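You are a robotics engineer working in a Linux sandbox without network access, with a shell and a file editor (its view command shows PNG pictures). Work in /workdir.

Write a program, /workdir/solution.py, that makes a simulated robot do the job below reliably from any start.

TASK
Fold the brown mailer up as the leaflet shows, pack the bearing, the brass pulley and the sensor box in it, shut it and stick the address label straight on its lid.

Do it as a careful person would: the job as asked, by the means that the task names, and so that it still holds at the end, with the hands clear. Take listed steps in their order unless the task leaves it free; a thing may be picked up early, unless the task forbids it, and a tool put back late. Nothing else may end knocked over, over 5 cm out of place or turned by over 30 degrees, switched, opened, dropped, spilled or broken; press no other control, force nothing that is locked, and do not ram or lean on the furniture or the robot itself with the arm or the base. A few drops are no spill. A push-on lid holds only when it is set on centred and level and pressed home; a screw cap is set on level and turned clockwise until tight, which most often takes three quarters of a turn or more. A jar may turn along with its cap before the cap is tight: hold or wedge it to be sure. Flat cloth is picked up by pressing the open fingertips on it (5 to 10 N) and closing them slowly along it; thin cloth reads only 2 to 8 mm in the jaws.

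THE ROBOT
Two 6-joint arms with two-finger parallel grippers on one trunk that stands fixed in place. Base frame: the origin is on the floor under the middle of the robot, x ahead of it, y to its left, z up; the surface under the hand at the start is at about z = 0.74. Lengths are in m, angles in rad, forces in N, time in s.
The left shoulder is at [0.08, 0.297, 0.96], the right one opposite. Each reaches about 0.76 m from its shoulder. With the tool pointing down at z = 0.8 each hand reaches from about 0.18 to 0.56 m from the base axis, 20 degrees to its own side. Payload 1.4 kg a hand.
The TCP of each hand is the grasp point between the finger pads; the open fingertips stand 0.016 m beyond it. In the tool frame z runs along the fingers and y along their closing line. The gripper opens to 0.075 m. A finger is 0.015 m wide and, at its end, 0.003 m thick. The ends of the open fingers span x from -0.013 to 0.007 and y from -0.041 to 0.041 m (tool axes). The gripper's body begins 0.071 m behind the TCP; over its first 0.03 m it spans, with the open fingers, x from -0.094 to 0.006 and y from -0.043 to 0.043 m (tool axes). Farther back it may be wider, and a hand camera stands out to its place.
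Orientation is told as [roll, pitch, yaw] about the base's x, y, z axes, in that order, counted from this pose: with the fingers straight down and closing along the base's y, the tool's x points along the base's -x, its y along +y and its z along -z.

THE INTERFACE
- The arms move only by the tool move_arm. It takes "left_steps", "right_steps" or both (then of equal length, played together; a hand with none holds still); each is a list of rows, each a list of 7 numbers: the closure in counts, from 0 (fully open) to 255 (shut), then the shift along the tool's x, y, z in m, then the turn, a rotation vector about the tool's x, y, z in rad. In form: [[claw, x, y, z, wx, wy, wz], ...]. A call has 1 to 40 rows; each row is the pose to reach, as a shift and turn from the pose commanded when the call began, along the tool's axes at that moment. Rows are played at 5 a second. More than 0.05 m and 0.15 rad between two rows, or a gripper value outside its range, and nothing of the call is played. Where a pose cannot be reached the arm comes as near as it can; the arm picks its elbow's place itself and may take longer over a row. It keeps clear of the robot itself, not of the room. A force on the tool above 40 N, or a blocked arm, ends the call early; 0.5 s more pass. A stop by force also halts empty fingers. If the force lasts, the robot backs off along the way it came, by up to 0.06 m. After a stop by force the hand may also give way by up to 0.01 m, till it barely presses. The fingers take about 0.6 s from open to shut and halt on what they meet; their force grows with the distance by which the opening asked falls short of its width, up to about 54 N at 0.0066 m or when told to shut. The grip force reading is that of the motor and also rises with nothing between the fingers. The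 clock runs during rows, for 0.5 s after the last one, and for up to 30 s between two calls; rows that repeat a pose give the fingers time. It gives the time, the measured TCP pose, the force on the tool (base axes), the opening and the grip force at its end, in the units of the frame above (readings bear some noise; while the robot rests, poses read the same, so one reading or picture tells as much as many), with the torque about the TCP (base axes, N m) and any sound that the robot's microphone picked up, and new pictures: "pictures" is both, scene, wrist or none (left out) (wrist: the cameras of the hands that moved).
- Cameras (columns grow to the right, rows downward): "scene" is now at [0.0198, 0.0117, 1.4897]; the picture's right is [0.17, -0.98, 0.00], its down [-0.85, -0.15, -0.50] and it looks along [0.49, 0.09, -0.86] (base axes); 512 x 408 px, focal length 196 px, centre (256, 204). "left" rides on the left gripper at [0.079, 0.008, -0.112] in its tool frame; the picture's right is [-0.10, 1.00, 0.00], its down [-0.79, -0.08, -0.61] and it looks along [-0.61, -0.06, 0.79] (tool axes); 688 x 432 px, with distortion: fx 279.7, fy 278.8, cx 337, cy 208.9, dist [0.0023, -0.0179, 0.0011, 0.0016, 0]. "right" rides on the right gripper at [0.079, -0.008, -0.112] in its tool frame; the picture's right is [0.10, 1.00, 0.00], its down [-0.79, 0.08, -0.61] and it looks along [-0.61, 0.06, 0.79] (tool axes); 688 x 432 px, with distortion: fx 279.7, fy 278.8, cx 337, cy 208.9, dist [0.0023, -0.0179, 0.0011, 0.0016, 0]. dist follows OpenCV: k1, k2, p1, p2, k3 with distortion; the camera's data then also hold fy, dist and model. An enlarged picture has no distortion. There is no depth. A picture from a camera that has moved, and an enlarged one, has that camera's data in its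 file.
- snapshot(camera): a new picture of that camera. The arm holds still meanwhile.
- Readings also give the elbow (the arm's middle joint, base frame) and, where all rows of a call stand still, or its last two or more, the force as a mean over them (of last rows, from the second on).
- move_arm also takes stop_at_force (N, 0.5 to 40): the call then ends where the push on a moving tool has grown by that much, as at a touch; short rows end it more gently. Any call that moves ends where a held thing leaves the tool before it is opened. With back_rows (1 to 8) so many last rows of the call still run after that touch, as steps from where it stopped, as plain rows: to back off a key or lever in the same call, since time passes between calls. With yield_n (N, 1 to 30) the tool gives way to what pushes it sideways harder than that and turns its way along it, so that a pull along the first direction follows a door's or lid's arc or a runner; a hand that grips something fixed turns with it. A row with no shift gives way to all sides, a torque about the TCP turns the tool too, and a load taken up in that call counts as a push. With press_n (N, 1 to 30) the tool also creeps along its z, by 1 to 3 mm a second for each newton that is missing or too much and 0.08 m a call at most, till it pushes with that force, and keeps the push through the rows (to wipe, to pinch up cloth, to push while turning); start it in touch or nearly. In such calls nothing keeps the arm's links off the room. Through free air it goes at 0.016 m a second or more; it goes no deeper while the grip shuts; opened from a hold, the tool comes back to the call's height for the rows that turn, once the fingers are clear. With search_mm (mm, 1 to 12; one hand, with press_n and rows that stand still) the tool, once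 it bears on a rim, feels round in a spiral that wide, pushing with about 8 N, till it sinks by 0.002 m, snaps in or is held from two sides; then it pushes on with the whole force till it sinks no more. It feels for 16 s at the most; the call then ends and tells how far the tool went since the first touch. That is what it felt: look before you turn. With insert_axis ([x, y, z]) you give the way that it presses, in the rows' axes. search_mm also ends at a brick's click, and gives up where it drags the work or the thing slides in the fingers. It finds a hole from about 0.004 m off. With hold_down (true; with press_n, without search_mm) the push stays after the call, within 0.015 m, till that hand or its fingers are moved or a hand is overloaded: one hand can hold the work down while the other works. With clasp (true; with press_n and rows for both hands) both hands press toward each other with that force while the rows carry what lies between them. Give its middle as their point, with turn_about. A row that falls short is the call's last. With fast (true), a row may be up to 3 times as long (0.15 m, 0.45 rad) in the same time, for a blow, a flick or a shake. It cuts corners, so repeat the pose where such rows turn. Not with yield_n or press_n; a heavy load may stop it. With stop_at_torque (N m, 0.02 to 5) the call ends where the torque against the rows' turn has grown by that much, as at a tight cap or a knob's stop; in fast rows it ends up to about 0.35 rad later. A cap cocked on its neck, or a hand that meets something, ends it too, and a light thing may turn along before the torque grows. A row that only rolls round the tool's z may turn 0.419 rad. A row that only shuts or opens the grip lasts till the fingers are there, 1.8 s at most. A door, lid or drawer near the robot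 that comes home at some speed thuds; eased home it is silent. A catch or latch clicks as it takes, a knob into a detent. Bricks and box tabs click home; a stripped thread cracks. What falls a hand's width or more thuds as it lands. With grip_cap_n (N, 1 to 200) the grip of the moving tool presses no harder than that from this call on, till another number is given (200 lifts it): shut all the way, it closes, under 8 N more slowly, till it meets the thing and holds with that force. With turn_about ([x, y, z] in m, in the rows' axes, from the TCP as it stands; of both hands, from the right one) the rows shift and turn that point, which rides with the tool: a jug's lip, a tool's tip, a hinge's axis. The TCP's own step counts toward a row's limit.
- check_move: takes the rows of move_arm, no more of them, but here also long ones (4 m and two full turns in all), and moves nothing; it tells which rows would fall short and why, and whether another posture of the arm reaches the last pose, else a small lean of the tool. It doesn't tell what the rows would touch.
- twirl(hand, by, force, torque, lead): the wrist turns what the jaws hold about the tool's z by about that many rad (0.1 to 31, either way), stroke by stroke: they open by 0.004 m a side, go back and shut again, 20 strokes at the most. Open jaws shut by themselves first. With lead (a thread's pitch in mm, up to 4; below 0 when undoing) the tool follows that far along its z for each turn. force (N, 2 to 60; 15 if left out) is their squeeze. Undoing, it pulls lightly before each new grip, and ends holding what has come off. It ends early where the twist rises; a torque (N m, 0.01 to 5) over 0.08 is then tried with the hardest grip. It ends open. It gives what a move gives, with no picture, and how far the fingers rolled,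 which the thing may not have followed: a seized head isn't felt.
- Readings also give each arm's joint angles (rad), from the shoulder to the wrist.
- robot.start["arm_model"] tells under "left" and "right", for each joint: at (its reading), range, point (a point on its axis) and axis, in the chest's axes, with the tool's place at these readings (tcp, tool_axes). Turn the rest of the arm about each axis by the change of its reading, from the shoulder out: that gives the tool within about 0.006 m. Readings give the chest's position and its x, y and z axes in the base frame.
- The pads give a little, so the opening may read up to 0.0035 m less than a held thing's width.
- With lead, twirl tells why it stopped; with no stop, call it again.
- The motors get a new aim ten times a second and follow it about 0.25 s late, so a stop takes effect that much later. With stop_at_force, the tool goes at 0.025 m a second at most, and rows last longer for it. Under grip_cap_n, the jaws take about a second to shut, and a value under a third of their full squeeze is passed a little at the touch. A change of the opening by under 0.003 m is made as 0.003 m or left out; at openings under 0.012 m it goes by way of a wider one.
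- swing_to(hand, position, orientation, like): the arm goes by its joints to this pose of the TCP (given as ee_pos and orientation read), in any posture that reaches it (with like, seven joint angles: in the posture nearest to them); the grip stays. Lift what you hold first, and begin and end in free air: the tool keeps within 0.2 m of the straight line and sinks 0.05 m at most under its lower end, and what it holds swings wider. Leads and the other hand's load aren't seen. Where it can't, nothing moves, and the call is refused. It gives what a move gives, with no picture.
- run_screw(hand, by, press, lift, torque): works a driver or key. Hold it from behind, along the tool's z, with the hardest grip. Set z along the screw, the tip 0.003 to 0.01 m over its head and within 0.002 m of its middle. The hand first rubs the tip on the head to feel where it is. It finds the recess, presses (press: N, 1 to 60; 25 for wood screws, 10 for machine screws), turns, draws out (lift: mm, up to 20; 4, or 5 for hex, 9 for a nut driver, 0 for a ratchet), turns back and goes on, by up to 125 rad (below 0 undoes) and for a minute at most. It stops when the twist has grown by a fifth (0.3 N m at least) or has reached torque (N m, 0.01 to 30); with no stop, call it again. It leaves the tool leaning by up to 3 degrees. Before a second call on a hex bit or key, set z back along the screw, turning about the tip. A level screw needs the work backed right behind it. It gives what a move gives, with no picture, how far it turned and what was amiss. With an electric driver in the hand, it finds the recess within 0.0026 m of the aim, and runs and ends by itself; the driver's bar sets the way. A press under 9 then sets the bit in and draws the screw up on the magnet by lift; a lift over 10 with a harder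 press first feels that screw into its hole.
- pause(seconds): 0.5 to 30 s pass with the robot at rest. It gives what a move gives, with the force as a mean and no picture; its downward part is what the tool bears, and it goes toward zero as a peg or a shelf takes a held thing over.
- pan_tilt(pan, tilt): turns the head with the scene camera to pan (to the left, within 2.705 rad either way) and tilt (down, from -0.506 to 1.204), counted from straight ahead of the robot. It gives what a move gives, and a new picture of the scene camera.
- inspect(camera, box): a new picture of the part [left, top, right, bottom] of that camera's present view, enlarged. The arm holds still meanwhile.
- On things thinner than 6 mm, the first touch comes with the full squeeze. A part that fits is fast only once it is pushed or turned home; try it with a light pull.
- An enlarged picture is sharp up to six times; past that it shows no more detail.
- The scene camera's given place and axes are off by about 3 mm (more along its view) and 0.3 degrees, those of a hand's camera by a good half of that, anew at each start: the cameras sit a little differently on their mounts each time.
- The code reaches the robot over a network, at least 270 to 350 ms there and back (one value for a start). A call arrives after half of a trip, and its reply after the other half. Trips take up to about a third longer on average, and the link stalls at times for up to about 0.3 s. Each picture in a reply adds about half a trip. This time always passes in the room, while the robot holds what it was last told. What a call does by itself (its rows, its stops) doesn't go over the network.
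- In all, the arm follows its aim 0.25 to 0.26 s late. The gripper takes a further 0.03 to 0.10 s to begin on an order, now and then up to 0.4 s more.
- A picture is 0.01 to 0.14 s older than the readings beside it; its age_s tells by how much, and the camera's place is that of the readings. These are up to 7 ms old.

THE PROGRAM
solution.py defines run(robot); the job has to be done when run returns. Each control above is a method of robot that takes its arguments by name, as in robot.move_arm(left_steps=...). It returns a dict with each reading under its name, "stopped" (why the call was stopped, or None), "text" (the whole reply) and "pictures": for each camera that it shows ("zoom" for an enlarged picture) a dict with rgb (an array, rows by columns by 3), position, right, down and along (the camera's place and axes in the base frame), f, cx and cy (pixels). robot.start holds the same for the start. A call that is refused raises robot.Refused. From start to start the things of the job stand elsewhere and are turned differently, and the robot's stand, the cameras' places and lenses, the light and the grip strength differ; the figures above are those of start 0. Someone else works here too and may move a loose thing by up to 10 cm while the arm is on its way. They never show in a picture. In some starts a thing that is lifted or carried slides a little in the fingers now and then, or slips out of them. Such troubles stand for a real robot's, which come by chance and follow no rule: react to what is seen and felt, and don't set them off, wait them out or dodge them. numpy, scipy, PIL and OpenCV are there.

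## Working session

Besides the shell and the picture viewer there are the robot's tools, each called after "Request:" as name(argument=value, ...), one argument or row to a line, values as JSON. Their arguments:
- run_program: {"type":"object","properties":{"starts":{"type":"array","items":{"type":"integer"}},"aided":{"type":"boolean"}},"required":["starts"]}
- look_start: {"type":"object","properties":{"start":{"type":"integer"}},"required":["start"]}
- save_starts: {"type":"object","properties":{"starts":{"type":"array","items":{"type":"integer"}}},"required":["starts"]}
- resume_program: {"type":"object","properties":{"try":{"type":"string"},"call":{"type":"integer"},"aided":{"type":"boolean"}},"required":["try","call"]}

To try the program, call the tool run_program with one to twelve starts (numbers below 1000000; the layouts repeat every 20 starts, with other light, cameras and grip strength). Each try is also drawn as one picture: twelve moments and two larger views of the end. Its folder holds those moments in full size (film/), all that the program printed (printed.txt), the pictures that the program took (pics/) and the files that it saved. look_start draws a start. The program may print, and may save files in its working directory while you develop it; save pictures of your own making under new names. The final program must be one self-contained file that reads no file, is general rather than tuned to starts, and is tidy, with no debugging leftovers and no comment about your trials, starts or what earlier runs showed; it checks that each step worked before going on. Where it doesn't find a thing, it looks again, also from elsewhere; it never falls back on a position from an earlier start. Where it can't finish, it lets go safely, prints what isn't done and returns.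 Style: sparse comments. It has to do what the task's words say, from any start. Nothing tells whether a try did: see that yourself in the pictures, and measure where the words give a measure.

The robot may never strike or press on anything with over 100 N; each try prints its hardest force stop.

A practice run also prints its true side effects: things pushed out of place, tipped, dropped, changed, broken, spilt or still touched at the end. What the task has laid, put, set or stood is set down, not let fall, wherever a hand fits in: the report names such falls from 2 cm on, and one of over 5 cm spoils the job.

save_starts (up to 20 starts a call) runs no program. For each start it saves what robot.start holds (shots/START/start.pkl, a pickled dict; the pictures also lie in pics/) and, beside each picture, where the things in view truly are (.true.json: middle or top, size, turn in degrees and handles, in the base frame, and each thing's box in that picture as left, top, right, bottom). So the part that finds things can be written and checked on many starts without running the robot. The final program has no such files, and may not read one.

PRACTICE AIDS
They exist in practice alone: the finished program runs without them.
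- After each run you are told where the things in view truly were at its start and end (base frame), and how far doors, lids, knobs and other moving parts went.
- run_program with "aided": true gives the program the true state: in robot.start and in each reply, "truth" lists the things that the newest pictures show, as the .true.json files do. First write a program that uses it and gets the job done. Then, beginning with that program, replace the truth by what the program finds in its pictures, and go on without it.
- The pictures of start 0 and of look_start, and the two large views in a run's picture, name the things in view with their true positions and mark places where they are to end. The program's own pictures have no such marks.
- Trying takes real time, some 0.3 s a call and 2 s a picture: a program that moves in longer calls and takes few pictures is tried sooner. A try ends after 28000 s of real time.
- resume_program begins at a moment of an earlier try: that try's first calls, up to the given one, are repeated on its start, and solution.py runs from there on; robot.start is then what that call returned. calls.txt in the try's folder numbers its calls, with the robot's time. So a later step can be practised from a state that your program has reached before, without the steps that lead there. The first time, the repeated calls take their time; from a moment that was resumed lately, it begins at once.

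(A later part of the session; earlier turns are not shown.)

Request:
run_program(
  starts=[220,221,224,226,229,230,231,232,233,235,237,238],
  aided=false,
)

```text
start 220: the program ran to its end; ended at 550 s after 183 calls; force stops 0; side effects: none; picture: runs/101_start220/film.png
truly, at the start (base frame, m): brown mailer middle [0.318, 0.12, 0.741], turned -90.0 degrees; bearing middle [0.358, 0.442, 0.749], turned 113.0 degrees; brown mailer inside top [0.322, 0.12, 0.743], turned -90.0 degrees; brass pulley middle [0.544, 0.384, 0.753], turned -2.0 degrees; sensor box middle [0.594, 0.257, 0.753], turned -125.0 degrees; address label middle [0.51, -0.261, 0.815], turned -101.0 degrees; brown mailer right outer wall middle [0.318, 0.005, 0.741], turned to -0.0 degrees (shut 90.0, open 0.0); brown mailer right front ear middle [0.242, 0.013, 0.741], turned to -0.0 degrees (shut 90.0, open 0.0); brown mailer right wall top middle [0.318, -0.025, 0.741], turned to -0.0 degrees (shut 90.0, open 0.0); brown mailer right inner wall middle [0.319, -0.054, 0.741], turned to -0.0 degrees (shut 90.0, open 0.0); brown mailer right back ear middle [0.395, 0.013, 0.741], turned to 0.0 degrees (shut 90.0, open 0.0); brown mailer front wall middle [0.24, 0.12, 0.741], turned to 0.0 degrees (shut 90.0, open 0.0); brown mailer back wall middle [0.396, 0.121, 0.741], turned to -0.0 degrees (shut 90.0, open 0.0); brown mailer left inner wall middle [0.317, 0.294, 0.741], turned to -0.0 degrees (shut 90.0, open 0.0); brown mailer left wall top middle [0.317, 0.265, 0.741], turned to -0.0 degrees (shut 90.0, open 0.0); brown mailer right lid wing middle [0.473, 0.025, 0.741], turned to 0.0 degrees (shut 90.0, open 0.0)
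truly, at the end (base frame, m): brown mailer middle [0.402, 0.095, 0.741], turned -90.0 degrees; bearing middle [0.358, 0.442, 0.749], turned 113.0 degrees; brown mailer inside top [0.406, 0.095, 0.743], turned -90.0 degrees; brass pulley middle [0.544, 0.384, 0.753], turned -2.0 degrees; sensor box middle [0.439, 0.366, 0.753], turned 179.0 degrees; address label middle [0.51, -0.261, 0.815], turned -101.0 degrees; brown mailer left inner wall middle [0.404, 0.269, 0.743], turned to 0.9 degrees (shut 90.0, open 0.0); brown mailer left front ear middle [0.344, 0.202, 0.765], turned to -0.3 degrees (shut 90.0, open 0.0); brown mailer left wall top middle [0.404, 0.24, 0.742], turned to 1.2 degrees (shut 90.0, open 0.0); label feeder middle [0.553, -0.269, 0.777], turned -101.0 degrees; brown mailer left outer wall middle [0.403, 0.21, 0.742], turned to 0.6 degrees (shut 90.0, open 0.0); brown mailer left lid wing middle [0.491, 0.19, 0.839], turned to 0.3 degrees (shut 90.0, open 0.0); brown mailer left back ear middle [0.466, 0.201, 0.764], turned to -7.2 degrees (shut 90.0, open 0.0)
truly, parts that move: brown mailer right outer wall turns from 90 (shut) to 0 (open) degrees: -0 at the start, -0 to 91 on the way, 51.1 at the end; brown mailer right front ear turns from 90 (shut) to 0 (open) degrees: -0 at the start, -5.1 to 172 on the way, 90 at the end; brown mailer right wall top turns from 90 (shut) to 0 (open) degrees: -0 at the start, -10.4 to 122.3 on the way, 24.5 at the end; brown mailer right inner wall turns from 90 (shut) to 0 (open) degrees: -0 at the start, -0.8 to 123.7 on the way, 72.7 at the end; brown mailer right back ear turns from 90 (shut) to 0 (open) degrees: 0 at the start, -22.8 to 163.9 on the way, 83.8 at the end; brown mailer front wall turns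 from 90 (shut) to 0 (open) degrees: 0 at the start, 0 to 136.8 on the way, 72 at the end; brown mailer back wall turns from 90 (shut) to 0 (open) degrees: -0 at the start, -0.1 to 147.7 on the way, 69.7 at the end; brown mailer left inner wall turns from 90 (shut) to 0 (open) degrees: -0 at the start, -0 to 1.1 on the way, 0.9 at the end
Stopped: a side wall does not latch. Not done: folding the mailer up, packing the bearing, packing the pulley, packing the sensor box, shutting the mailer, sticking the label on.

start 221: the program ran to its end; ended at 813 s after 313 calls; force stops 0; side effects: none; picture: runs/101_start221/film.png
truly, at the start (base frame, m): brown mailer middle [0.371, -0.027, 0.741], turned -99.0 degrees; bearing middle [0.399, 0.262, 0.749], turned -117.0 degrees; brown mailer inside top [0.375, -0.028, 0.743], turned -99.0 degrees; brass pulley middle [0.486, 0.278, 0.753], turned -111.0 degrees; sensor box middle [0.547, 0.114, 0.753], turned 149.0 degrees; address label middle [0.46, -0.329, 0.815], turned -91.0 degrees; brown mailer left inner wall middle [0.399, 0.144, 0.741], turned to -0.0 degrees (shut 90.0, open 0.0); brown mailer left wall top middle [0.394, 0.116, 0.741], turned to -0.0 degrees (shut 90.0, open 0.0); brown mailer left front ear middle [0.313, 0.091, 0.741], turned to -0.0 degrees (shut 90.0, open 0.0); brown mailer left outer wall middle [0.389, 0.086, 0.741], turned to -0.0 degrees (shut 90.0, open 0.0); brown mailer right front ear middle [0.278, -0.121, 0.741], turned to -0.0 degrees (shut 90.0, open 0.0); brown mailer front wall middle [0.294, -0.015, 0.741], turned to 0.0 degrees (shut 90.0, open 0.0); brown mailer right outer wall middle [0.353, -0.141, 0.741], turned to -0.0 degrees (shut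 90.0, open 0.0); brown mailer left back ear middle [0.464, 0.066, 0.741], turned to 0.0 degrees (shut 90.0, open 0.0); brown mailer right wall top middle [0.348, -0.17, 0.741], turned to -0.0 degrees (shut 90.0, open 0.0); brown mailer right inner wall middle [0.343, -0.199, 0.741], turned to -0.0 degrees (shut 90.0, open 0.0)
truly, at the end (base frame, m): brown mailer middle [0.446, 0.017, 0.741], turned -92.0 degrees; sensor box middle [0.448, 0.043, 0.756], turned 177.0 degrees; address label middle [0.44, -0.004, 0.794], turned -94.0 degrees; label feeder middle [0.504, -0.33, 0.777], turned -91.0 degrees
truly, parts that move: brown mailer left inner wall turns from 90 (shut) to 0 (open) degrees: -0 at the start, -0 to 103.4 on the way, 97.2 at the end; brown mailer left wall top turns from 90 (shut) to 0 (open) degrees: -0 at the start, -0 to 99.8 on the way, 82 at the end; brown mailer left front ear turns from 90 (shut) to 0 (open) degrees: -0 at the start, -1.4 to 167 on the way, 89.4 at the end; brown mailer left outer wall turns from 90 (shut) to 0 (open) degrees: -0 at the start, -0.2 to 90.6 on the way, 89.5 at the end; brown mailer right front ear turns from 90 (shut) to 0 (open) degrees: -0 at the start, -4.6 to 172 on the way, 89.4 at the end; brown mailer front wall turns from 90 (shut) to 0 (open) degrees: 0 at the start, 0 to 136.8 on the way, 89.3 at the end; brown mailer right outer wall turns from 90 (shut) to 0 (open) degrees: -0 at the start, -0 to 90.6 on the way, 89.5 at the end; brown mailer left back ear turns from 90 (shut) to 0 (open) degrees: 0 at the start, -22.2 to 172 on the way, 89.5 at the end
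The mailer is folded, packed, shut and labelled.

start 224: the program ran to its end; ended at 932 s after 353 calls; force stops 1, the hardest at 40 N; side effects: none; picture: runs/101_start224/film.png
truly, at the start (base frame, m): brown mailer middle [0.414, 0.144, 0.741], turned -146.0 degrees; bearing middle [0.24, 0.222, 0.749], turned 39.0 degrees; brown mailer inside top [0.416, 0.141, 0.743], turned -146.0 degrees; brass pulley middle [0.338, 0.364, 0.753], turned -146.0 degrees; sensor box middle [0.463, 0.383, 0.753], turned -165.0 degrees; address label middle [0.395, -0.251, 0.815], turned -87.0 degrees; brown mailer right inner wall middle [0.27, 0.046, 0.741], turned to -0.0 degrees (shut 90.0, open 0.0); brown mailer front wall middle [0.37, 0.209, 0.741], turned to 0.0 degrees (shut 90.0, open 0.0); brown mailer right wall top middle [0.294, 0.063, 0.741], turned to -0.0 degrees (shut 90.0, open 0.0); brown mailer right back ear middle [0.368, 0.021, 0.741], turned to 0.0 degrees (shut 90.0, open 0.0); brown mailer left front ear middle [0.459, 0.268, 0.741], turned to -0.0 degrees (shut 90.0, open 0.0); brown mailer right outer wall middle [0.319, 0.08, 0.741], turned to -0.0 degrees (shut 90.0, open 0.0); brown mailer right lid wing middle [0.422, -0.038, 0.741], turned to 0.0 degrees (shut 90.0, open 0.0); brown mailer right front ear middle [0.282, 0.147, 0.741], turned to -0.0 degrees (shut 90.0, open 0.0); brown mailer left outer wall middle [0.509, 0.209, 0.741], turned to -0.0 degrees (shut 90.0, open 0.0); brown mailer left wall top middle [0.534, 0.226, 0.741], turned to -0.0 degrees (shut 90.0, open 0.0)
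truly, at the end (base frame, m): brown mailer middle [0.446, 0.015, 0.741], turned -91.0 degrees; sensor box middle [0.443, 0.041, 0.756], turned 179.0 degrees; address label middle [0.447, -0.003, 0.794], turned -91.0 degrees; label feeder middle [0.439, -0.249, 0.777], turned -87.0 degrees
truly, parts that move: brown mailer right inner wall turns from 90 (shut) to 0 (open) degrees: -0 at the start, -1 to 110.7 on the way, 93.1 at the end; brown mailer front wall turns from 90 (shut) to 0 (open) degrees: 0 at the start, 0 to 137 on the way, 89.3 at the end; brown mailer right wall top turns from 90 (shut) to 0 (open) degrees: -0 at the start, -0.5 to 124.7 on the way, 86.2 at the end; brown mailer right back ear turns from 90 (shut) to 0 (open) degrees: 0 at the start, -22.9 to 161.8 on the way, 89.4 at the end; brown mailer left front ear turns from 90 (shut) to 0 (open) degrees: -0 at the start, -1.4 to 169.9 on the way, 89.4 at the end; brown mailer right outer wall turns from 90 (shut) to 0 (open) degrees: -0 at the start, -0 to 90.5 on the way, 89.5 at the end; brown mailer right lid wing turns from 90 (shut) to 0 (open) degrees: 0 at the start, -27.5 to 156 on the way, 88.8 at the end; brown mailer right front ear turns from 90 (shut) to 0 (open) degrees: -0 at the start, -3.3 to 171.8 on the way, 89.4 at the end
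The mailer is folded, packed, shut and labelled.

start 226: the program ran to its end; ended at 904 s after 341 calls; force stops 0; side effects: none; picture: runs/101_start226/film.png
truly, at the start (base frame, m): brown mailer middle [0.325, -0.153, 0.741], turned -30.0 degrees; bearing middle [0.208, 0.188, 0.749], turned -131.0 degrees; brown mailer inside top [0.327, -0.15, 0.743], turned -30.0 degrees; brass pulley middle [0.488, 0.132, 0.753], turned 132.0 degrees; sensor box middle [0.344, 0.209, 0.753], turned -94.0 degrees; address label middle [0.289, -0.435, 0.815], turned -121.0 degrees; brown mailer right front ear middle [0.379, -0.274, 0.741], turned to -0.0 degrees (shut 90.0, open 0.0); brown mailer right outer wall middle [0.424, -0.212, 0.741], turned to -0.0 degrees (shut 90.0, open 0.0); brown mailer right wall top middle [0.45, -0.227, 0.741], turned to -0.0 degrees (shut 90.0, open 0.0); brown mailer front wall middle [0.286, -0.221, 0.741], turned to 0.0 degrees (shut 90.0, open 0.0); brown mailer right inner wall middle [0.475, -0.241, 0.741], turned to -0.0 degrees (shut 90.0, open 0.0); brown mailer right back ear middle [0.456, -0.142, 0.741], turned to 0.0 degrees (shut 90.0, open 0.0); label feeder middle [0.327, -0.457, 0.777], turned -121.0 degrees; brown mailer left lid wing middle [0.32, 0.029, 0.741], turned to 0.0 degrees (shut 90.0, open 0.0); brown mailer back wall middle [0.365, -0.086, 0.741], turned to -0.0 degrees (shut 90.0, open 0.0); brown mailer left back ear middle [0.271, -0.033, 0.741], turned to 0.0 degrees (shut 90.0, open 0.0)
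truly, at the end (base frame, m): brown mailer middle [0.443, 0.016, 0.741], turned -91.0 degrees; sensor box middle [0.441, 0.04, 0.756], turned 179.0 degrees; address label middle [0.444, -0.007, 0.794], turned -90.0 degrees; label feeder middle [0.327, -0.457, 0.777], turned -121.0 degrees
truly, parts that move: brown mailer right front ear turns from 90 (shut) to 0 (open) degrees: -0 at the start, -4.8 to 165.6 on the way, 89.4 at the end; brown mailer right outer wall turns from 90 (shut) to 0 (open) degrees: -0 at the start, -0 to 90.5 on the way, 89.5 at the end; brown mailer right wall top turns from 90 (shut) to 0 (open) degrees: -0 at the start, -0 to 129 on the way, 90.4 at the end; brown mailer front wall turns from 90 (shut) to 0 (open) degrees: 0 at the start, 0 to 137.9 on the way, 89.3 at the end; brown mailer right inner wall turns from 90 (shut) to 0 (open) degrees: -0 at the start, -0.4 to 99.8 on the way, 88.9 at the end; brown mailer right back ear turns from 90 (shut) to 0 (open) degrees: 0 at the start, -20.1 to 160.9 on the way, 89.4 at the end; brown mailer left lid wing turns from 90 (shut) to 0 (open) degrees: 0 at the start, -0.3 to 172 on the way, 103.3 at the end; brown mailer back wall turns from 90 (shut) to 0 (open) degrees: -0 at the start, -0 to 146.5 on the way, 91.2 at the end
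The mailer is folded, packed, shut and labelled.

start 229: the program ran to its end; ended at 851 s after 325 calls; force stops 0; side effects: none; picture: runs/101_start229/film.png
truly, at the start (base frame, m): brown mailer middle [0.269, -0.191, 0.741], turned -70.0 degrees; bearing middle [0.401, 0.04, 0.749], turned -127.0 degrees; brown mailer inside top [0.273, -0.19, 0.743], turned -70.0 degrees; brass pulley middle [0.376, 0.17, 0.753], turned -142.0 degrees; sensor box middle [0.233, 0.256, 0.753], turned -110.0 degrees; address label middle [0.443, -0.44, 0.815], turned -113.0 degrees; brown mailer right outer wall middle [0.309, -0.299, 0.741], turned to -0.0 degrees (shut 90.0, open 0.0); brown mailer right wall top middle [0.319, -0.327, 0.741], turned to -0.0 degrees (shut 90.0, open 0.0); brown mailer right inner wall middle [0.329, -0.354, 0.741], turned to -0.0 degrees (shut 90.0, open 0.0); brown mailer right back ear middle [0.378, -0.265, 0.741], turned to 0.0 degrees (shut 90.0, open 0.0); brown mailer right front ear middle [0.234, -0.318, 0.741], turned to -0.0 degrees (shut 90.0, open 0.0); brown mailer left inner wall middle [0.209, -0.028, 0.741], turned to -0.0 degrees (shut 90.0, open 0.0); brown mailer left back ear middle [0.304, -0.064, 0.741], turned to 0.0 degrees (shut 90.0, open 0.0); brown mailer left wall top middle [0.219, -0.055, 0.741], turned to -0.0 degrees (shut 90.0, open 0.0); brown mailer back wall middle [0.343, -0.164, 0.741], turned to -0.0 degrees (shut 90.0, open 0.0); brown mailer right lid wing middle [0.448, -0.228, 0.741], turned to 0.0 degrees (shut 90.0, open 0.0)
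truly, at the end (base frame, m): brown mailer middle [0.447, 0.018, 0.741], turned -90.0 degrees; sensor box middle [0.447, 0.044, 0.756], turned 180.0 degrees; address label middle [0.447, -0.001, 0.794], turned -90.0 degrees; label feeder middle [0.484, -0.457, 0.777], turned -113.0 degrees
truly, parts that move: brown mailer right outer wall turns from 90 (shut) to 0 (open) degrees: -0 at the start, -0 to 90.5 on the way, 89.5 at the end; brown mailer right wall top turns from 90 (shut) to 0 (open) degrees: -0 at the start, -0 to 126.6 on the way, 86.1 at the end; brown mailer right inner wall turns from 90 (shut) to 0 (open) degrees: -0 at the start, -0 to 109.2 on the way, 93.1 at the end; brown mailer right back ear turns from 90 (shut) to 0 (open) degrees: 0 at the start, -22.3 to 163.4 on the way, 89.4 at the end; brown mailer right front ear turns from 90 (shut) to 0 (open) degrees: -0 at the start, -5.1 to 167.9 on the way, 89.4 at the end; brown mailer left inner wall turns from 90 (shut) to 0 (open) degrees: -0 at the start, -0 to 101.6 on the way, 98 at the end; brown mailer left back ear turns from 90 (shut) to 0 (open) degrees: 0 at the start, -22.3 to 172 on the way, 89.5 at the end; brown mailer left wall top turns from 90 (shut) to 0 (open) degrees: -0 at the start, -0 to 99.8 on the way, 81.1 at the end
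The mailer is folded, packed, shut and labelled.

start 230: the program ran to its end; ended at 904 s after 349 calls; force stops 0; side effects: none; picture: runs/101_start230/film.png
truly, at the start (base frame, m): brown mailer middle [0.374, 0.086, 0.741], turned 124.0 degrees; bearing middle [0.56, 0.428, 0.749], turned -11.0 degrees; brown mailer inside top [0.37, 0.084, 0.743], turned 124.0 degrees; brass pulley middle [0.284, 0.304, 0.753], turned 104.0 degrees; sensor box middle [0.511, 0.253, 0.753], turned -22.0 degrees; address label middle [0.566, -0.249, 0.815], turned -115.0 degrees; brown mailer lid middle [0.246, -0.001, 0.741], turned to -0.0 degrees (shut 90.0, open 0.0); brown mailer left lid wing middle [0.3, -0.081, 0.741], turned to 0.0 degrees (shut 90.0, open 0.0); brown mailer back wall middle [0.309, 0.042, 0.741], turned to -0.0 degrees (shut 90.0, open 0.0); brown mailer tuck flap middle [0.186, -0.042, 0.741], turned to -0.0 degrees (shut 90.0, open 0.0); brown mailer left back ear middle [0.371, -0.045, 0.741], turned to 0.0 degrees (shut 90.0, open 0.0); brown mailer right lid wing middle [0.191, 0.078, 0.741], turned to 0.0 degrees (shut 90.0, open 0.0); brown mailer right inner wall middle [0.276, 0.23, 0.741], turned to 0.0 degrees (shut 90.0, open 0.0); brown mailer right front ear middle [0.376, 0.218, 0.741], turned to -0.0 degrees (shut 90.0, open 0.0); brown mailer right wall top middle [0.292, 0.206, 0.741], turned to 0.0 degrees (shut 90.0, open 0.0); brown mailer right back ear middle [0.25, 0.132, 0.741], turned to 0.0 degrees (shut 90.0, open 0.0)
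truly, at the end (base frame, m): sensor box middle [0.439, 0.041, 0.756], turned 0.0 degrees; address label middle [0.445, -0.007, 0.794], turned -91.0 degrees
truly, parts that move: brown mailer lid turns from 90 (shut) to 0 (open) degrees: -0 at the start, -3.6 to 91.5 on the way, 91.4 at the end; brown mailer left lid wing turns from 90 (shut) to 0 (open) degrees: 0 at the start, -0.8 to 172 on the way, 103.3 at the end; brown mailer back wall turns from 90 (shut) to 0 (open) degrees: -0 at the start, -0 to 147.3 on the way, 91.2 at the end; brown mailer tuck flap turns from 90 (shut) to 0 (open) degrees: -0 at the start, -0.6 to 124.3 on the way, 88.1 at the end; brown mailer left back ear turns from 90 (shut) to 0 (open) degrees: 0 at the start, -21.9 to 172 on the way, 89.5 at the end; brown mailer right lid wing turns from 90 (shut) to 0 (open) degrees: 0 at the start, -28.1 to 159.4 on the way, 88.8 at the end; brown mailer right inner wall turns from 90 (shut) to 0 (open) degrees: 0 at the start, -1.5 to 109.4 on the way, 96.1 at the end; brown mailer right front ear turns from 90 (shut) to 0 (open) degrees: -0 at the start, -3.5 to 172 on the way, 89.4 at the end
The mailer is folded, packed, shut and labelled.

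start 231: the program ran to its end; ended at 883 s after 326 calls; force stops 0; side effects: none; picture: runs/101_start231/film.png
truly, at the start (base frame, m): brown mailer middle [0.337, -0.068, 0.741], turned -50.0 degrees; bearing middle [0.559, 0.181, 0.749], turned -95.0 degrees; brown mailer inside top [0.341, -0.065, 0.743], turned -50.0 degrees; brass pulley middle [0.466, 0.296, 0.753], turned 82.0 degrees; sensor box middle [0.289, 0.284, 0.753], turned -6.0 degrees; address label middle [0.537, -0.417, 0.815], turned -69.0 degrees; brown mailer front wall middle [0.278, -0.118, 0.741], turned to 0.0 degrees (shut 90.0, open 0.0); brown mailer back wall middle [0.398, -0.018, 0.741], turned to -0.0 degrees (shut 90.0, open 0.0); brown mailer right outer wall middle [0.411, -0.156, 0.741], turned to -0.0 degrees (shut 90.0, open 0.0); brown mailer right front ear middle [0.347, -0.199, 0.741], turned to -0.0 degrees (shut 90.0, open 0.0); brown mailer left outer wall middle [0.264, 0.021, 0.741], turned to -0.0 degrees (shut 90.0, open 0.0); brown mailer left front ear middle [0.21, -0.034, 0.741], turned to -0.0 degrees (shut 90.0, open 0.0); brown mailer right wall top middle [0.43, -0.179, 0.741], turned to -0.0 degrees (shut 90.0, open 0.0); brown mailer right back ear middle [0.465, -0.102, 0.741], turned to 0.0 degrees (shut 90.0, open 0.0); brown mailer left back ear middle [0.328, 0.064, 0.741], turned to 0.0 degrees (shut 90.0, open 0.0); brown mailer left wall top middle [0.245, 0.044, 0.741], turned to -0.0 degrees (shut 90.0, open 0.0)
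truly, at the end (base frame, m): brown mailer middle [0.451, 0.02, 0.741], turned -92.0 degrees; sensor box middle [0.455, 0.048, 0.756], turned -1.0 degrees; address label middle [0.451, 0.001, 0.794], turned -91.0 degrees; label feeder middle [0.579, -0.401, 0.777], turned -69.0 degrees
truly, parts that move: brown mailer front wall turns from 90 (shut) to 0 (open) degrees: 0 at the start, 0 to 136.9 on the way, 89.3 at the end; brown mailer back wall turns from 90 (shut) to 0 (open) degrees: -0 at the start, -0 to 147.4 on the way, 91.2 at the end; brown mailer right outer wall turns from 90 (shut) to 0 (open) degrees: -0 at the start, -0 to 90.5 on the way, 89.5 at the end; brown mailer right front ear turns from 90 (shut) to 0 (open) degrees: -0 at the start, -5.1 to 168.5 on the way, 89.4 at the end; brown mailer left outer wall turns from 90 (shut) to 0 (open) degrees: -0 at the start, -0.1 to 90.5 on the way, 89.5 at the end; brown mailer left front ear turns from 90 (shut) to 0 (open) degrees: -0 at the start, -1.4 to 169.4 on the way, 89.4 at the end; brown mailer right wall top turns from 90 (shut) to 0 (open) degrees: -0 at the start, -0 to 123.8 on the way, 83.1 at the end; brown mailer right back ear turns from 90 (shut) to 0 (open) degrees: 0 at the start, -22.1 to 163.6 on the way, 89.4 at the end
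The mailer is folded, packed, shut and labelled.

start 232: the program ran to its end; ended at 882 s after 338 calls; force stops 0; side effects: none; picture: runs/101_start232/film.png
truly, at the start (base frame, m): brown mailer middle [0.537, -0.116, 0.741], turned 108.0 degrees; bearing middle [0.319, 0.286, 0.749], turned 115.0 degrees; brown mailer inside top [0.533, -0.117, 0.743], turned 108.0 degrees; brass pulley middle [0.33, 0.053, 0.753], turned 26.0 degrees; sensor box middle [0.347, 0.17, 0.753], turned 17.0 degrees; address label middle [0.369, -0.385, 0.815], turned -101.0 degrees; brown mailer tuck flap middle [0.321, -0.187, 0.741], turned to -0.0 degrees (shut 90.0, open 0.0); brown mailer right lid wing middle [0.359, -0.073, 0.741], turned to 0.0 degrees (shut 90.0, open 0.0); brown mailer lid middle [0.39, -0.164, 0.741], turned to -0.0 degrees (shut 90.0, open 0.0); brown mailer right back ear middle [0.43, -0.038, 0.741], turned to 0.0 degrees (shut 90.0, open 0.0); brown mailer back wall middle [0.462, -0.14, 0.741], turned to -0.0 degrees (shut 90.0, open 0.0); brown mailer left lid wing middle [0.419, -0.256, 0.741], turned to 0.0 degrees (shut 90.0, open 0.0); brown mailer right inner wall middle [0.482, 0.049, 0.741], turned to -0.0 degrees (shut 90.0, open 0.0); brown mailer right wall top middle [0.491, 0.022, 0.741], turned to -0.0 degrees (shut 90.0, open 0.0); brown mailer left back ear middle [0.497, -0.242, 0.741], turned to 0.0 degrees (shut 90.0, open 0.0); brown mailer right outer wall middle [0.5, -0.007, 0.741], turned to -0.0 degrees (shut 90.0, open 0.0)
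truly, at the end (base frame, m): brown mailer middle [0.442, 0.012, 0.741], turned -90.0 degrees; sensor box middle [0.445, 0.038, 0.756], turned 0.0 degrees; address label middle [0.442, -0.005, 0.794], turned -89.0 degrees; label feeder middle [0.412, -0.393, 0.777], turned -101.0 degrees
truly, parts that move: brown mailer tuck flap turns from 90 (shut) to 0 (open) degrees: -0 at the start, -0 to 126.5 on the way, 88 at the end; brown mailer right lid wing turns from 90 (shut) to 0 (open) degrees: 0 at the start, -27.3 to 155 on the way, 88.8 at the end; brown mailer lid turns from 90 (shut) to 0 (open) degrees: -0 at the start, -3.9 to 91.5 on the way, 91.5 at the end; brown mailer right back ear turns from 90 (shut) to 0 (open) degrees: 0 at the start, -19.4 to 161.9 on the way, 89.4 at the end; brown mailer back wall turns from 90 (shut) to 0 (open) degrees: -0 at the start, -0.1 to 146.2 on the way, 91.2 at the end; brown mailer left lid wing turns from 90 (shut) to 0 (open) degrees: 0 at the start, -0.4 to 172 on the way, 103.3 at the end; brown mailer right inner wall turns from 90 (shut) to 0 (open) degrees: -0 at the start, -0 to 111 on the way, 94.6 at the end; brown mailer right wall top turns from 90 (shut) to 0 (open) degrees: -0 at the start, -0.3 to 122.1 on the way, 84.6 at the end
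The mailer is folded, packed, shut and labelled.

start 233: the program ran to its end; ended at 853 s after 316 calls; force stops 0; side effects: none; picture: runs/101_start233/film.png
truly, at the start (base frame, m): brown mailer middle [0.419, 0.064, 0.741], turned 71.0 degrees; bearing middle [0.544, 0.303, 0.749], turned -10.0 degrees; brown mailer inside top [0.415, 0.066, 0.743], turned 71.0 degrees; brass pulley middle [0.537, 0.387, 0.753], turned 75.0 degrees; sensor box middle [0.458, 0.334, 0.753], turned 86.0 degrees; address label middle [0.375, -0.266, 0.815], turned -124.0 degrees; brown mailer left back ear middle [0.312, -0.013, 0.741], turned to 0.0 degrees (shut 90.0, open 0.0); brown mailer left lid wing middle [0.242, 0.023, 0.741], turned to 0.0 degrees (shut 90.0, open 0.0); brown mailer left wall top middle [0.373, -0.073, 0.741], turned to -0.0 degrees (shut 90.0, open 0.0); brown mailer left inner wall middle [0.364, -0.1, 0.741], turned to 0.0 degrees (shut 90.0, open 0.0); brown mailer left outer wall middle [0.383, -0.045, 0.741], turned to -0.0 degrees (shut 90.0, open 0.0); brown mailer back wall middle [0.345, 0.089, 0.741], turned to -0.0 degrees (shut 90.0, open 0.0); brown mailer lid middle [0.273, 0.114, 0.741], turned to -0.0 degrees (shut 90.0, open 0.0); brown mailer tuck flap middle [0.204, 0.137, 0.741], turned to -0.0 degrees (shut 90.0, open 0.0); brown mailer left front ear middle [0.458, -0.062, 0.741], turned to -0.0 degrees (shut 90.0, open 0.0); brown mailer front wall middle [0.493, 0.04, 0.741], turned to 0.0 degrees (shut 90.0, open 0.0)
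truly, at the end (base frame, m): brown mailer middle [0.45, 0.017, 0.741], turned -92.0 degrees; sensor box middle [0.447, 0.047, 0.756], turned -3.0 degrees; address label middle [0.447, -0.003, 0.794], turned -92.0 degrees; label feeder middle [0.411, -0.29, 0.777], turned -124.0 degrees
truly, parts that move: brown mailer left back ear turns from 90 (shut) to 0 (open) degrees: 0 at the start, -18.6 to 172 on the way, 89.4 at the end; brown mailer left lid wing turns from 90 (shut) to 0 (open) degrees: 0 at the start, -0.7 to 172 on the way, 103.3 at the end; brown mailer left wall top turns from 90 (shut) to 0 (open) degrees: -0 at the start, -0 to 99.8 on the way, 94.5 at the end; brown mailer left inner wall turns from 90 (shut) to 0 (open) degrees: 0 at the start, 0 to 104.7 on the way, 84.7 at the end; brown mailer left outer wall turns from 90 (shut) to 0 (open) degrees: -0 at the start, -0.1 to 90.5 on the way, 89.5 at the end; brown mailer back wall turns from 90 (shut) to 0 (open) degrees: -0 at the start, -0.1 to 145.9 on the way, 91.2 at the end; brown mailer lid turns from 90 (shut) to 0 (open) degrees: -0 at the start, -3.5 to 91.5 on the way, 91.5 at the end; brown mailer tuck flap turns from 90 (shut) to 0 (open) degrees: -0 at the start, -0 to 119.5 on the way, 88 at the end
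The mailer is folded, packed, shut and labelled.

start 235: the program ran to its end; ended at 810 s after 314 calls; force stops 0; side effects: none; picture: runs/101_start235/film.png
truly, at the start (base frame, m): brown mailer middle [0.376, -0.044, 0.741], turned -72.0 degrees; bearing middle [0.571, 0.165, 0.749], turned -95.0 degrees; brown mailer inside top [0.38, -0.043, 0.743], turned -72.0 degrees; brass pulley middle [0.432, 0.278, 0.753], turned -55.0 degrees; sensor box middle [0.386, 0.443, 0.753], turned 29.0 degrees; address label middle [0.444, -0.347, 0.815], turned -67.0 degrees; brown mailer left inner wall middle [0.323, 0.121, 0.741], turned to -0.0 degrees (shut 90.0, open 0.0); label feeder middle [0.484, -0.33, 0.777], turned -67.0 degrees; brown mailer left wall top middle [0.332, 0.093, 0.741], turned to -0.0 degrees (shut 90.0, open 0.0); brown mailer left outer wall middle [0.341, 0.065, 0.741], turned to -0.0 degrees (shut 90.0, open 0.0); brown mailer left back ear middle [0.416, 0.081, 0.741], turned to 0.0 degrees (shut 90.0, open 0.0); brown mailer left front ear middle [0.271, 0.034, 0.741], turned to -0.0 degrees (shut 90.0, open 0.0); brown mailer left lid wing middle [0.494, 0.095, 0.741], turned to 0.0 degrees (shut 90.0, open 0.0); brown mailer right inner wall middle [0.43, -0.21, 0.741], turned to -0.0 degrees (shut 90.0, open 0.0); brown mailer back wall middle [0.451, -0.02, 0.741], turned to -0.0 degrees (shut 90.0, open 0.0); brown mailer right wall top middle [0.421, -0.182, 0.741], turned to -0.0 degrees (shut 90.0, open 0.0)
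truly, at the end (base frame, m): brown mailer middle [0.45, 0.017, 0.741], turned -89.0 degrees; sensor box middle [0.451, 0.044, 0.756], turned 2.0 degrees; address label middle [0.458, -0.002, 0.794], turned -90.0 degrees; label feeder middle [0.484, -0.33, 0.777], turned -67.0 degrees
truly, parts that move: brown mailer left inner wall turns from 90 (shut) to 0 (open) degrees: -0 at the start, -0 to 102.5 on the way, 98 at the end; brown mailer left wall top turns from 90 (shut) to 0 (open) degrees: -0 at the start, -0 to 99.7 on the way, 81.2 at the end; brown mailer left outer wall turns from 90 (shut) to 0 (open) degrees: -0 at the start, -0.1 to 90.6 on the way, 89.5 at the end; brown mailer left back ear turns from 90 (shut) to 0 (open) degrees: 0 at the start, -18.9 to 171.9 on the way, 89.5 at the end; brown mailer left front ear turns from 90 (shut) to 0 (open) degrees: -0 at the start, -2.2 to 170.2 on the way, 89.4 at the end; brown mailer left lid wing turns from 90 (shut) to 0 (open) degrees: 0 at the start, -0.7 to 172 on the way, 103.3 at the end; brown mailer right inner wall turns from 90 (shut) to 0 (open) degrees: -0 at the start, -0 to 112.5 on the way, 86.2 at the end; brown mailer back wall turns from 90 (shut) to 0 (open) degrees: -0 at the start, -0.1 to 146 on the way, 91.2 at the end
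The mailer is folded, packed, shut and labelled.

start 237: the program ran to its end; ended at 866 s after 330 calls; force stops 0; side effects: none; picture: runs/101_start237/film.png
truly, at the start (base frame, m): brown mailer middle [0.459, -0.06, 0.741], turned -116.0 degrees; bearing middle [0.401, 0.122, 0.749], turned -140.0 degrees; brown mailer inside top [0.463, -0.061, 0.743], turned -116.0 degrees; brass pulley middle [0.635, 0.004, 0.753], turned -34.0 degrees; sensor box middle [0.509, 0.178, 0.753], turned -152.0 degrees; address label middle [0.421, -0.449, 0.815], turned -119.0 degrees; brown mailer left front ear middle [0.438, 0.07, 0.741], turned to -0.0 degrees (shut 90.0, open 0.0); brown mailer front wall middle [0.39, -0.026, 0.741], turned to 0.0 degrees (shut 90.0, open 0.0); brown mailer right front ear middle [0.344, -0.122, 0.741], turned to -0.0 degrees (shut 90.0, open 0.0); brown mailer right wall top middle [0.396, -0.19, 0.741], turned to -0.0 degrees (shut 90.0, open 0.0); brown mailer right inner wall middle [0.383, -0.216, 0.741], turned to -0.0 degrees (shut 90.0, open 0.0); brown mailer right outer wall middle [0.409, -0.163, 0.741], turned to -0.0 degrees (shut 90.0, open 0.0); brown mailer left outer wall middle [0.51, 0.044, 0.741], turned to -0.0 degrees (shut 90.0, open 0.0); brown mailer left wall top middle [0.523, 0.071, 0.741], turned to -0.0 degrees (shut 90.0, open 0.0); brown mailer left inner wall middle [0.536, 0.097, 0.741], turned to -0.0 degrees (shut 90.0, open 0.0); brown mailer right back ear middle [0.481, -0.19, 0.741], turned to 0.0 degrees (shut 90.0, open 0.0)
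truly, at the end (base frame, m): brown mailer middle [0.447, 0.02, 0.741], turned -91.0 degrees; sensor box middle [0.45, 0.043, 0.756], turned 179.0 degrees; address label middle [0.445, -0.005, 0.794], turned -92.0 degrees; label feeder middle [0.459, -0.471, 0.777], turned -119.0 degrees
truly, parts that move: brown mailer left front ear turns from 90 (shut) to 0 (open) degrees: -0 at the start, -1.4 to 167.4 on the way, 89.4 at the end; brown mailer front wall turns from 90 (shut) to 0 (open) degrees: 0 at the start, 0 to 136.8 on the way, 89.3 at the end; brown mailer right front ear turns from 90 (shut) to 0 (open) degrees: -0 at the start, -4 to 171.3 on the way, 89.4 at the end; brown mailer right wall top turns from 90 (shut) to 0 (open) degrees: -0 at the start, -0 to 126.7 on the way, 90.5 at the end; brown mailer right inner wall turns from 90 (shut) to 0 (open) degrees: -0 at the start, -0.7 to 107.5 on the way, 88.7 at the end; brown mailer right outer wall turns from 90 (shut) to 0 (open) degrees: -0 at the start, -0 to 90.5 on the way, 89.5 at the end; brown mailer left outer wall turns from 90 (shut) to 0 (open) degrees: -0 at the start, -0.1 to 90.6 on the way, 89.5 at the end; brown mailer left wall top turns from 90 (shut) to 0 (open) degrees: -0 at the start, -0 to 99.7 on the way, 81.7 at the end
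The mailer is folded, packed, shut and labelled.

start 238: the program ran to its end; ended at 863 s after 333 calls; force stops 0; side effects: none; picture: runs/101_start238/film.png
truly, at the start (base frame, m): brown mailer middle [0.463, -0.136, 0.741], turned -98.0 degrees; bearing middle [0.497, 0.151, 0.749], turned 111.0 degrees; brown mailer inside top [0.467, -0.137, 0.743], turned -98.0 degrees; brass pulley middle [0.304, 0.092, 0.753], turned -101.0 degrees; sensor box middle [0.448, 0.278, 0.753], turned -25.0 degrees; address label middle [0.414, -0.437, 0.815], turned -114.0 degrees; brown mailer right front ear middle [0.373, -0.232, 0.741], turned to -0.0 degrees (shut 90.0, open 0.0); brown mailer right outer wall middle [0.447, -0.25, 0.741], turned to -0.0 degrees (shut 90.0, open 0.0); brown mailer right wall top middle [0.443, -0.28, 0.741], turned to -0.0 degrees (shut 90.0, open 0.0); brown mailer right inner wall middle [0.44, -0.308, 0.741], turned to -0.0 degrees (shut 90.0, open 0.0); brown mailer front wall middle [0.386, -0.126, 0.741], turned to 0.0 degrees (shut 90.0, open 0.0); brown mailer right back ear middle [0.524, -0.252, 0.741], turned to 0.0 degrees (shut 90.0, open 0.0); brown mailer back wall middle [0.54, -0.146, 0.741], turned to -0.0 degrees (shut 90.0, open 0.0); label feeder middle [0.454, -0.455, 0.777], turned -114.0 degrees; brown mailer left front ear middle [0.401, -0.02, 0.741], turned to -0.0 degrees (shut 90.0, open 0.0); brown mailer right lid wing middle [0.604, -0.252, 0.741], turned to 0.0 degrees (shut 90.0, open 0.0)
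truly, at the end (base frame, m): brown mailer middle [0.446, 0.015, 0.741], turned -93.0 degrees; sensor box middle [0.447, 0.04, 0.756], turned -3.0 degrees; address label middle [0.439, -0.008, 0.794], turned -94.0 degrees; label feeder middle [0.454, -0.455, 0.777], turned -114.0 degrees
truly, parts that move: brown mailer right front ear turns from 90 (shut) to 0 (open) degrees: -0 at the start, -3.7 to 172 on the way, 89.4 at the end; brown mailer right outer wall turns from 90 (shut) to 0 (open) degrees: -0 at the start, -0 to 90.6 on the way, 89.5 at the end; brown mailer right wall top turns from 90 (shut) to 0 (open) degrees: -0 at the start, -0 to 126.1 on the way, 93.9 at the end; brown mailer right inner wall turns from 90 (shut) to 0 (open) degrees: -0 at the start, -1.6 to 109 on the way, 85.3 at the end; brown mailer front wall turns from 90 (shut) to 0 (open) degrees: 0 at the start, 0 to 137.3 on the way, 89.3 at the end; brown mailer right back ear turns from 90 (shut) to 0 (open) degrees: 0 at the start, -20.4 to 163 on the way, 89.4 at the end; brown mailer back wall turns from 90 (shut) to 0 (open) degrees: -0 at the start, -0.1 to 146.6 on the way, 91.2 at the end; brown mailer left front ear turns from 90 (shut) to 0 (open) degrees: -0 at the start, -1.8 to 169.4 on the way, 89.4 at the end
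The mailer is folded, packed, shut and labelled.
```

```bash
cd /workdir && cmp solution.py runs/101_start221/solution.py && echo same && ls runs/101_start220 runs/101_start220/film && ls runs/101_start220/pics | wc -l && cat runs/101_start220/printed.txt && ls runs/101_start221/film
```

```text
same
runs/101_start220:
calls.txt
film
film.png
pics
printed.txt
solution.py

runs/101_start220/film:
00_0s.png
01_32s.png
02_58s.png
03_76s.png
04_106s.png
05_149s.png
06_186s.png
07_241s.png
08_311s.png
09_368s.png
10_455s.png
11_550s.png
94
Stopped: a side wall does not latch. Not done: folding the mailer up, packing the bearing, packing the pulley, packing the sensor box, shutting the mailer, sticking the label on.
00_0s.png
01_32s.png
02_60s.png
03_104s.png
04_136s.png
05_185s.png
06_243s.png
07_303s.png
08_381s.png
09_532s.png
10_657s.png
11_813s.png
```

```bash
cd /workdir && cat dev/mont.py && python3 dev/mont.py 4 0.62 runs/101_start*/film/11_*.png
```

```text
import sys,glob
from PIL import Image, ImageDraw
def mont(fs,cols=3,out='/tmp/m.png',scale=1.0):
    ims=[Image.open(f).convert('RGB') for f in fs]
    w=int(max(i.width for i in ims)*scale); h=int(max(i.height for i in ims)*scale)
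    W=Image.new('RGB',(w*min(cols,len(ims)),h*((len(ims)+cols-1)//cols)))
    for i,(f,im) in enumerate(zip(fs,ims)):
        im=im.resize((int(im.width*scale),int(im.height*scale)),Image.LANCZOS)
        d=ImageDraw.Draw(im); t=f.split('/')[-1][:-4]
        d.rectangle([0,0,6*len(t)+4,12],fill='black'); d.text((2,0),t,fill='yellow')
        W.paste(im,(w*(i%cols),h*(i//cols)))
    W.save(out)
if __name__=='__main__':
    mont(sys.argv[3:],int(sys.argv[1]),scale=float(sys.argv[2]))
```

View /tmp/m.png

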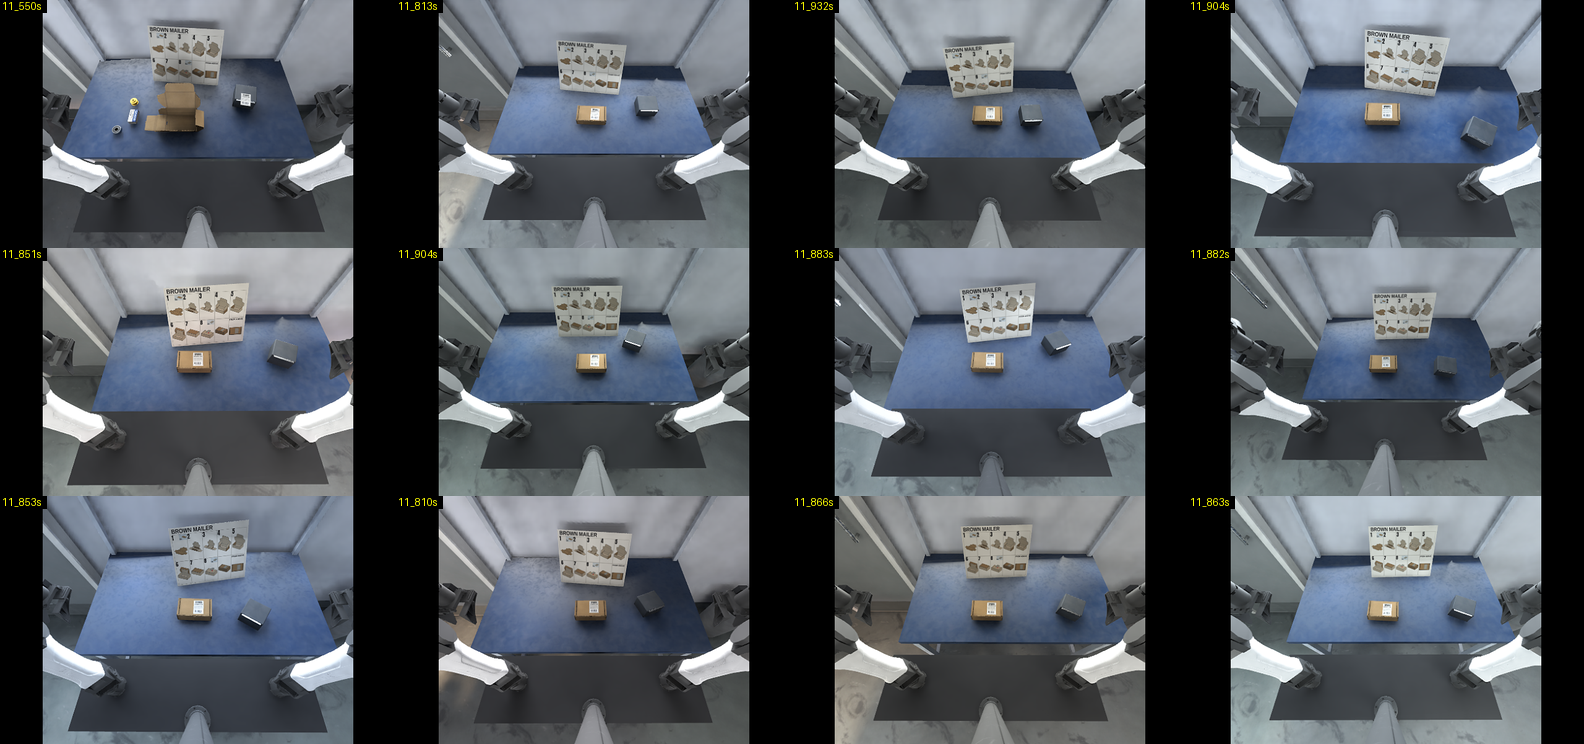

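```bash
cd /workdir && ls runs/101_start220/pics | tr '\n' ' ' && cut -c1-200 runs/101_start220/calls.txt | sed -n 60,190p
```

```text
000_left.json 000_left.png 000_right.json 000_right.png 000_scene.json 000_scene.png 002_scene.json 002_scene.png 003_zoom.json 003_zoom.png 004_zoom.json 004_zoom.png 005_zoom.json 005_zoom.png 006_zoom.json 006_zoom.png 007_zoom.json 007_zoom.png 009_zoom.json 009_zoom.png 010_left.json 010_left.png 010_right.json 010_right.png 012_left.json 012_left.png 012_right.json 012_right.png 013_left.json 013_left.png 013_right.json 013_right.png 016_zoom.json 016_zoom.png 022_left.json 022_left.png 025_zoom.json 025_zoom.png 030_left.json 030_left.png 046_zoom.json 046_zoom.png 047_zoom.json 047_zoom.png 048_zoom.json 048_zoom.png 049_zoom.json 049_zoom.png 061_zoom.json 061_zoom.png 062_left.json 062_left.png 062_right.json 062_right.png 064_left.json 064_left.png 064_right.json 064_right.png 065_left.json 065_left.png 065_right.json 065_right.png 068_zoom.json 068_zoom.png 071_zoom.json 071_zoom.png 081_zoom.json 081_zoom.png 091_zoom.json 091_zoom.png 110_zoom.json 110_zoom.png 114_zoom.json 114_zoom.png 127_zoom.json 127_zoom.png 132_zoom.json 132_zoom.png 138_zoom.json 138_zoom.png 142_zoom.json 142_zoom.png 154_zoom.json 154_zoom.png 169_zoom.json 169_zoom.png 182_zoom.json 182_zoom.png 194_zoom.json 194_zoom.png 206_zoom.json 206_zoom.png 218_zoom.json 218_zoom.png 60 163.4 s move_arm
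61 165.8 s move_arm
62 166.2 s inspect
63 173.7 s move_arm
64 175.8 s move_arm
65 178.9 s move_arm
66 182.0 s move_arm
67 185.7 s move_arm
68 188.9 s move_arm
69 189.2 s inspect
70 196.3 s move_arm
71 200.2 s move_arm
72 203.4 s move_arm
73 209.7 s move_arm
74 215.7 s move_arm
75 219.8 s move_arm
76 227.3 s move_arm
77 232.3 s move_arm
78 237.4 s move_arm
79 240.5 s move_arm
80 244.3 s move_arm
81 245.7 s move_arm
82 249.8 s move_arm
83 252.6 s move_arm
84 253.1 s inspect
85 260.2 s move_arm
86 262.7 s move_arm
87 263.0 s inspect
88 267.4 s move_arm
89 270.0 s move_arm
90 271.7 s move_arm
91 275.0 s move_arm
92 278.7 s move_arm
93 281.0 s move_arm
94 283.5 s move_arm
95 286.3 s move_arm
96 288.6 s move_arm
97 291.7 s move_arm
98 292.0 s inspect
99 298.1 s move_arm
100 300.2 s move_arm
101 302.9 s move_arm
102 305.3 s move_arm
103 305.6 s inspect
104 311.3 s move_arm
105 315.1 s move_arm
106 318.8 s move_arm
107 321.3 s move_arm
108 321.7 s inspect
109 328.4 s move_arm
110 331.0 s move_arm
111 331.3 s inspect
112 336.6 s move_arm
113 338.4 s move_arm
114 339.5 s move_arm
115 342.8 s move_arm
116 347.7 s move_arm
117 350.6 s move_arm
118 353.5 s move_arm
119 354.7 s move_arm
120 356.6 s move_arm
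121 359.0 s move_arm
122 359.4 s inspect
123 368.2 s move_arm
124 371.9 s move_arm
125 373.6 s move_arm
126 374.7 s move_arm
127 378.0 s move_arm
128 382.1 s move_arm
129 385.0 s move_arm
130 387.9 s move_arm
131 389.1 s move_arm
132 391.0 s move_arm
133 393.3 s move_arm
134 394.3 s swing_to
135 394.9 s inspect
136 406.8 s move_arm
137 408.5 s move_arm
138 409.7 s move_arm
139 413.0 s move_arm
140 418.0 s move_arm
141 421.4 s move_arm
142 424.3 s move_arm
143 425.6 s move_arm
144 428.0 s move_arm
145 430.2 s move_arm
146 430.6 s inspect
147 440.8 s move_arm
148 442.5 s move_arm
149 443.5 s move_arm
150 447.0 s move_arm
151 451.2 s move_arm
152 454.6 s move_arm
153 457.4 s move_arm
154 459.0 s move_arm
155 461.4 s move_arm
156 463.6 s move_arm
157 464.0 s inspect
158 474.3 s move_arm
159 476.0 s move_arm
160 477.2 s move_arm
161 480.5 s move_arm
162 485.4 s move_arm
163 488.9 s move_arm
164 491.8 s move_arm
165 493.0 s move_arm
166 495.0 s move_arm
167 497.2 s move_arm
168 497.5 s inspect
169 508.9 s move_arm
170 510.7 s move_arm
171 511.9 s move_arm
172 515.2 s move_arm
173 519.5 s move_arm
174 522.5 s move_arm
175 525.4 s move_arm
176 526.7 s move_arm
177 528.6 s move_arm
178 530.8 s move_arm
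179 531.1 s inspect
180 541.0 s move_arm
181 543.5 s move_arm
182 548.7 s move_arm
183 549.8 s swing_to
```

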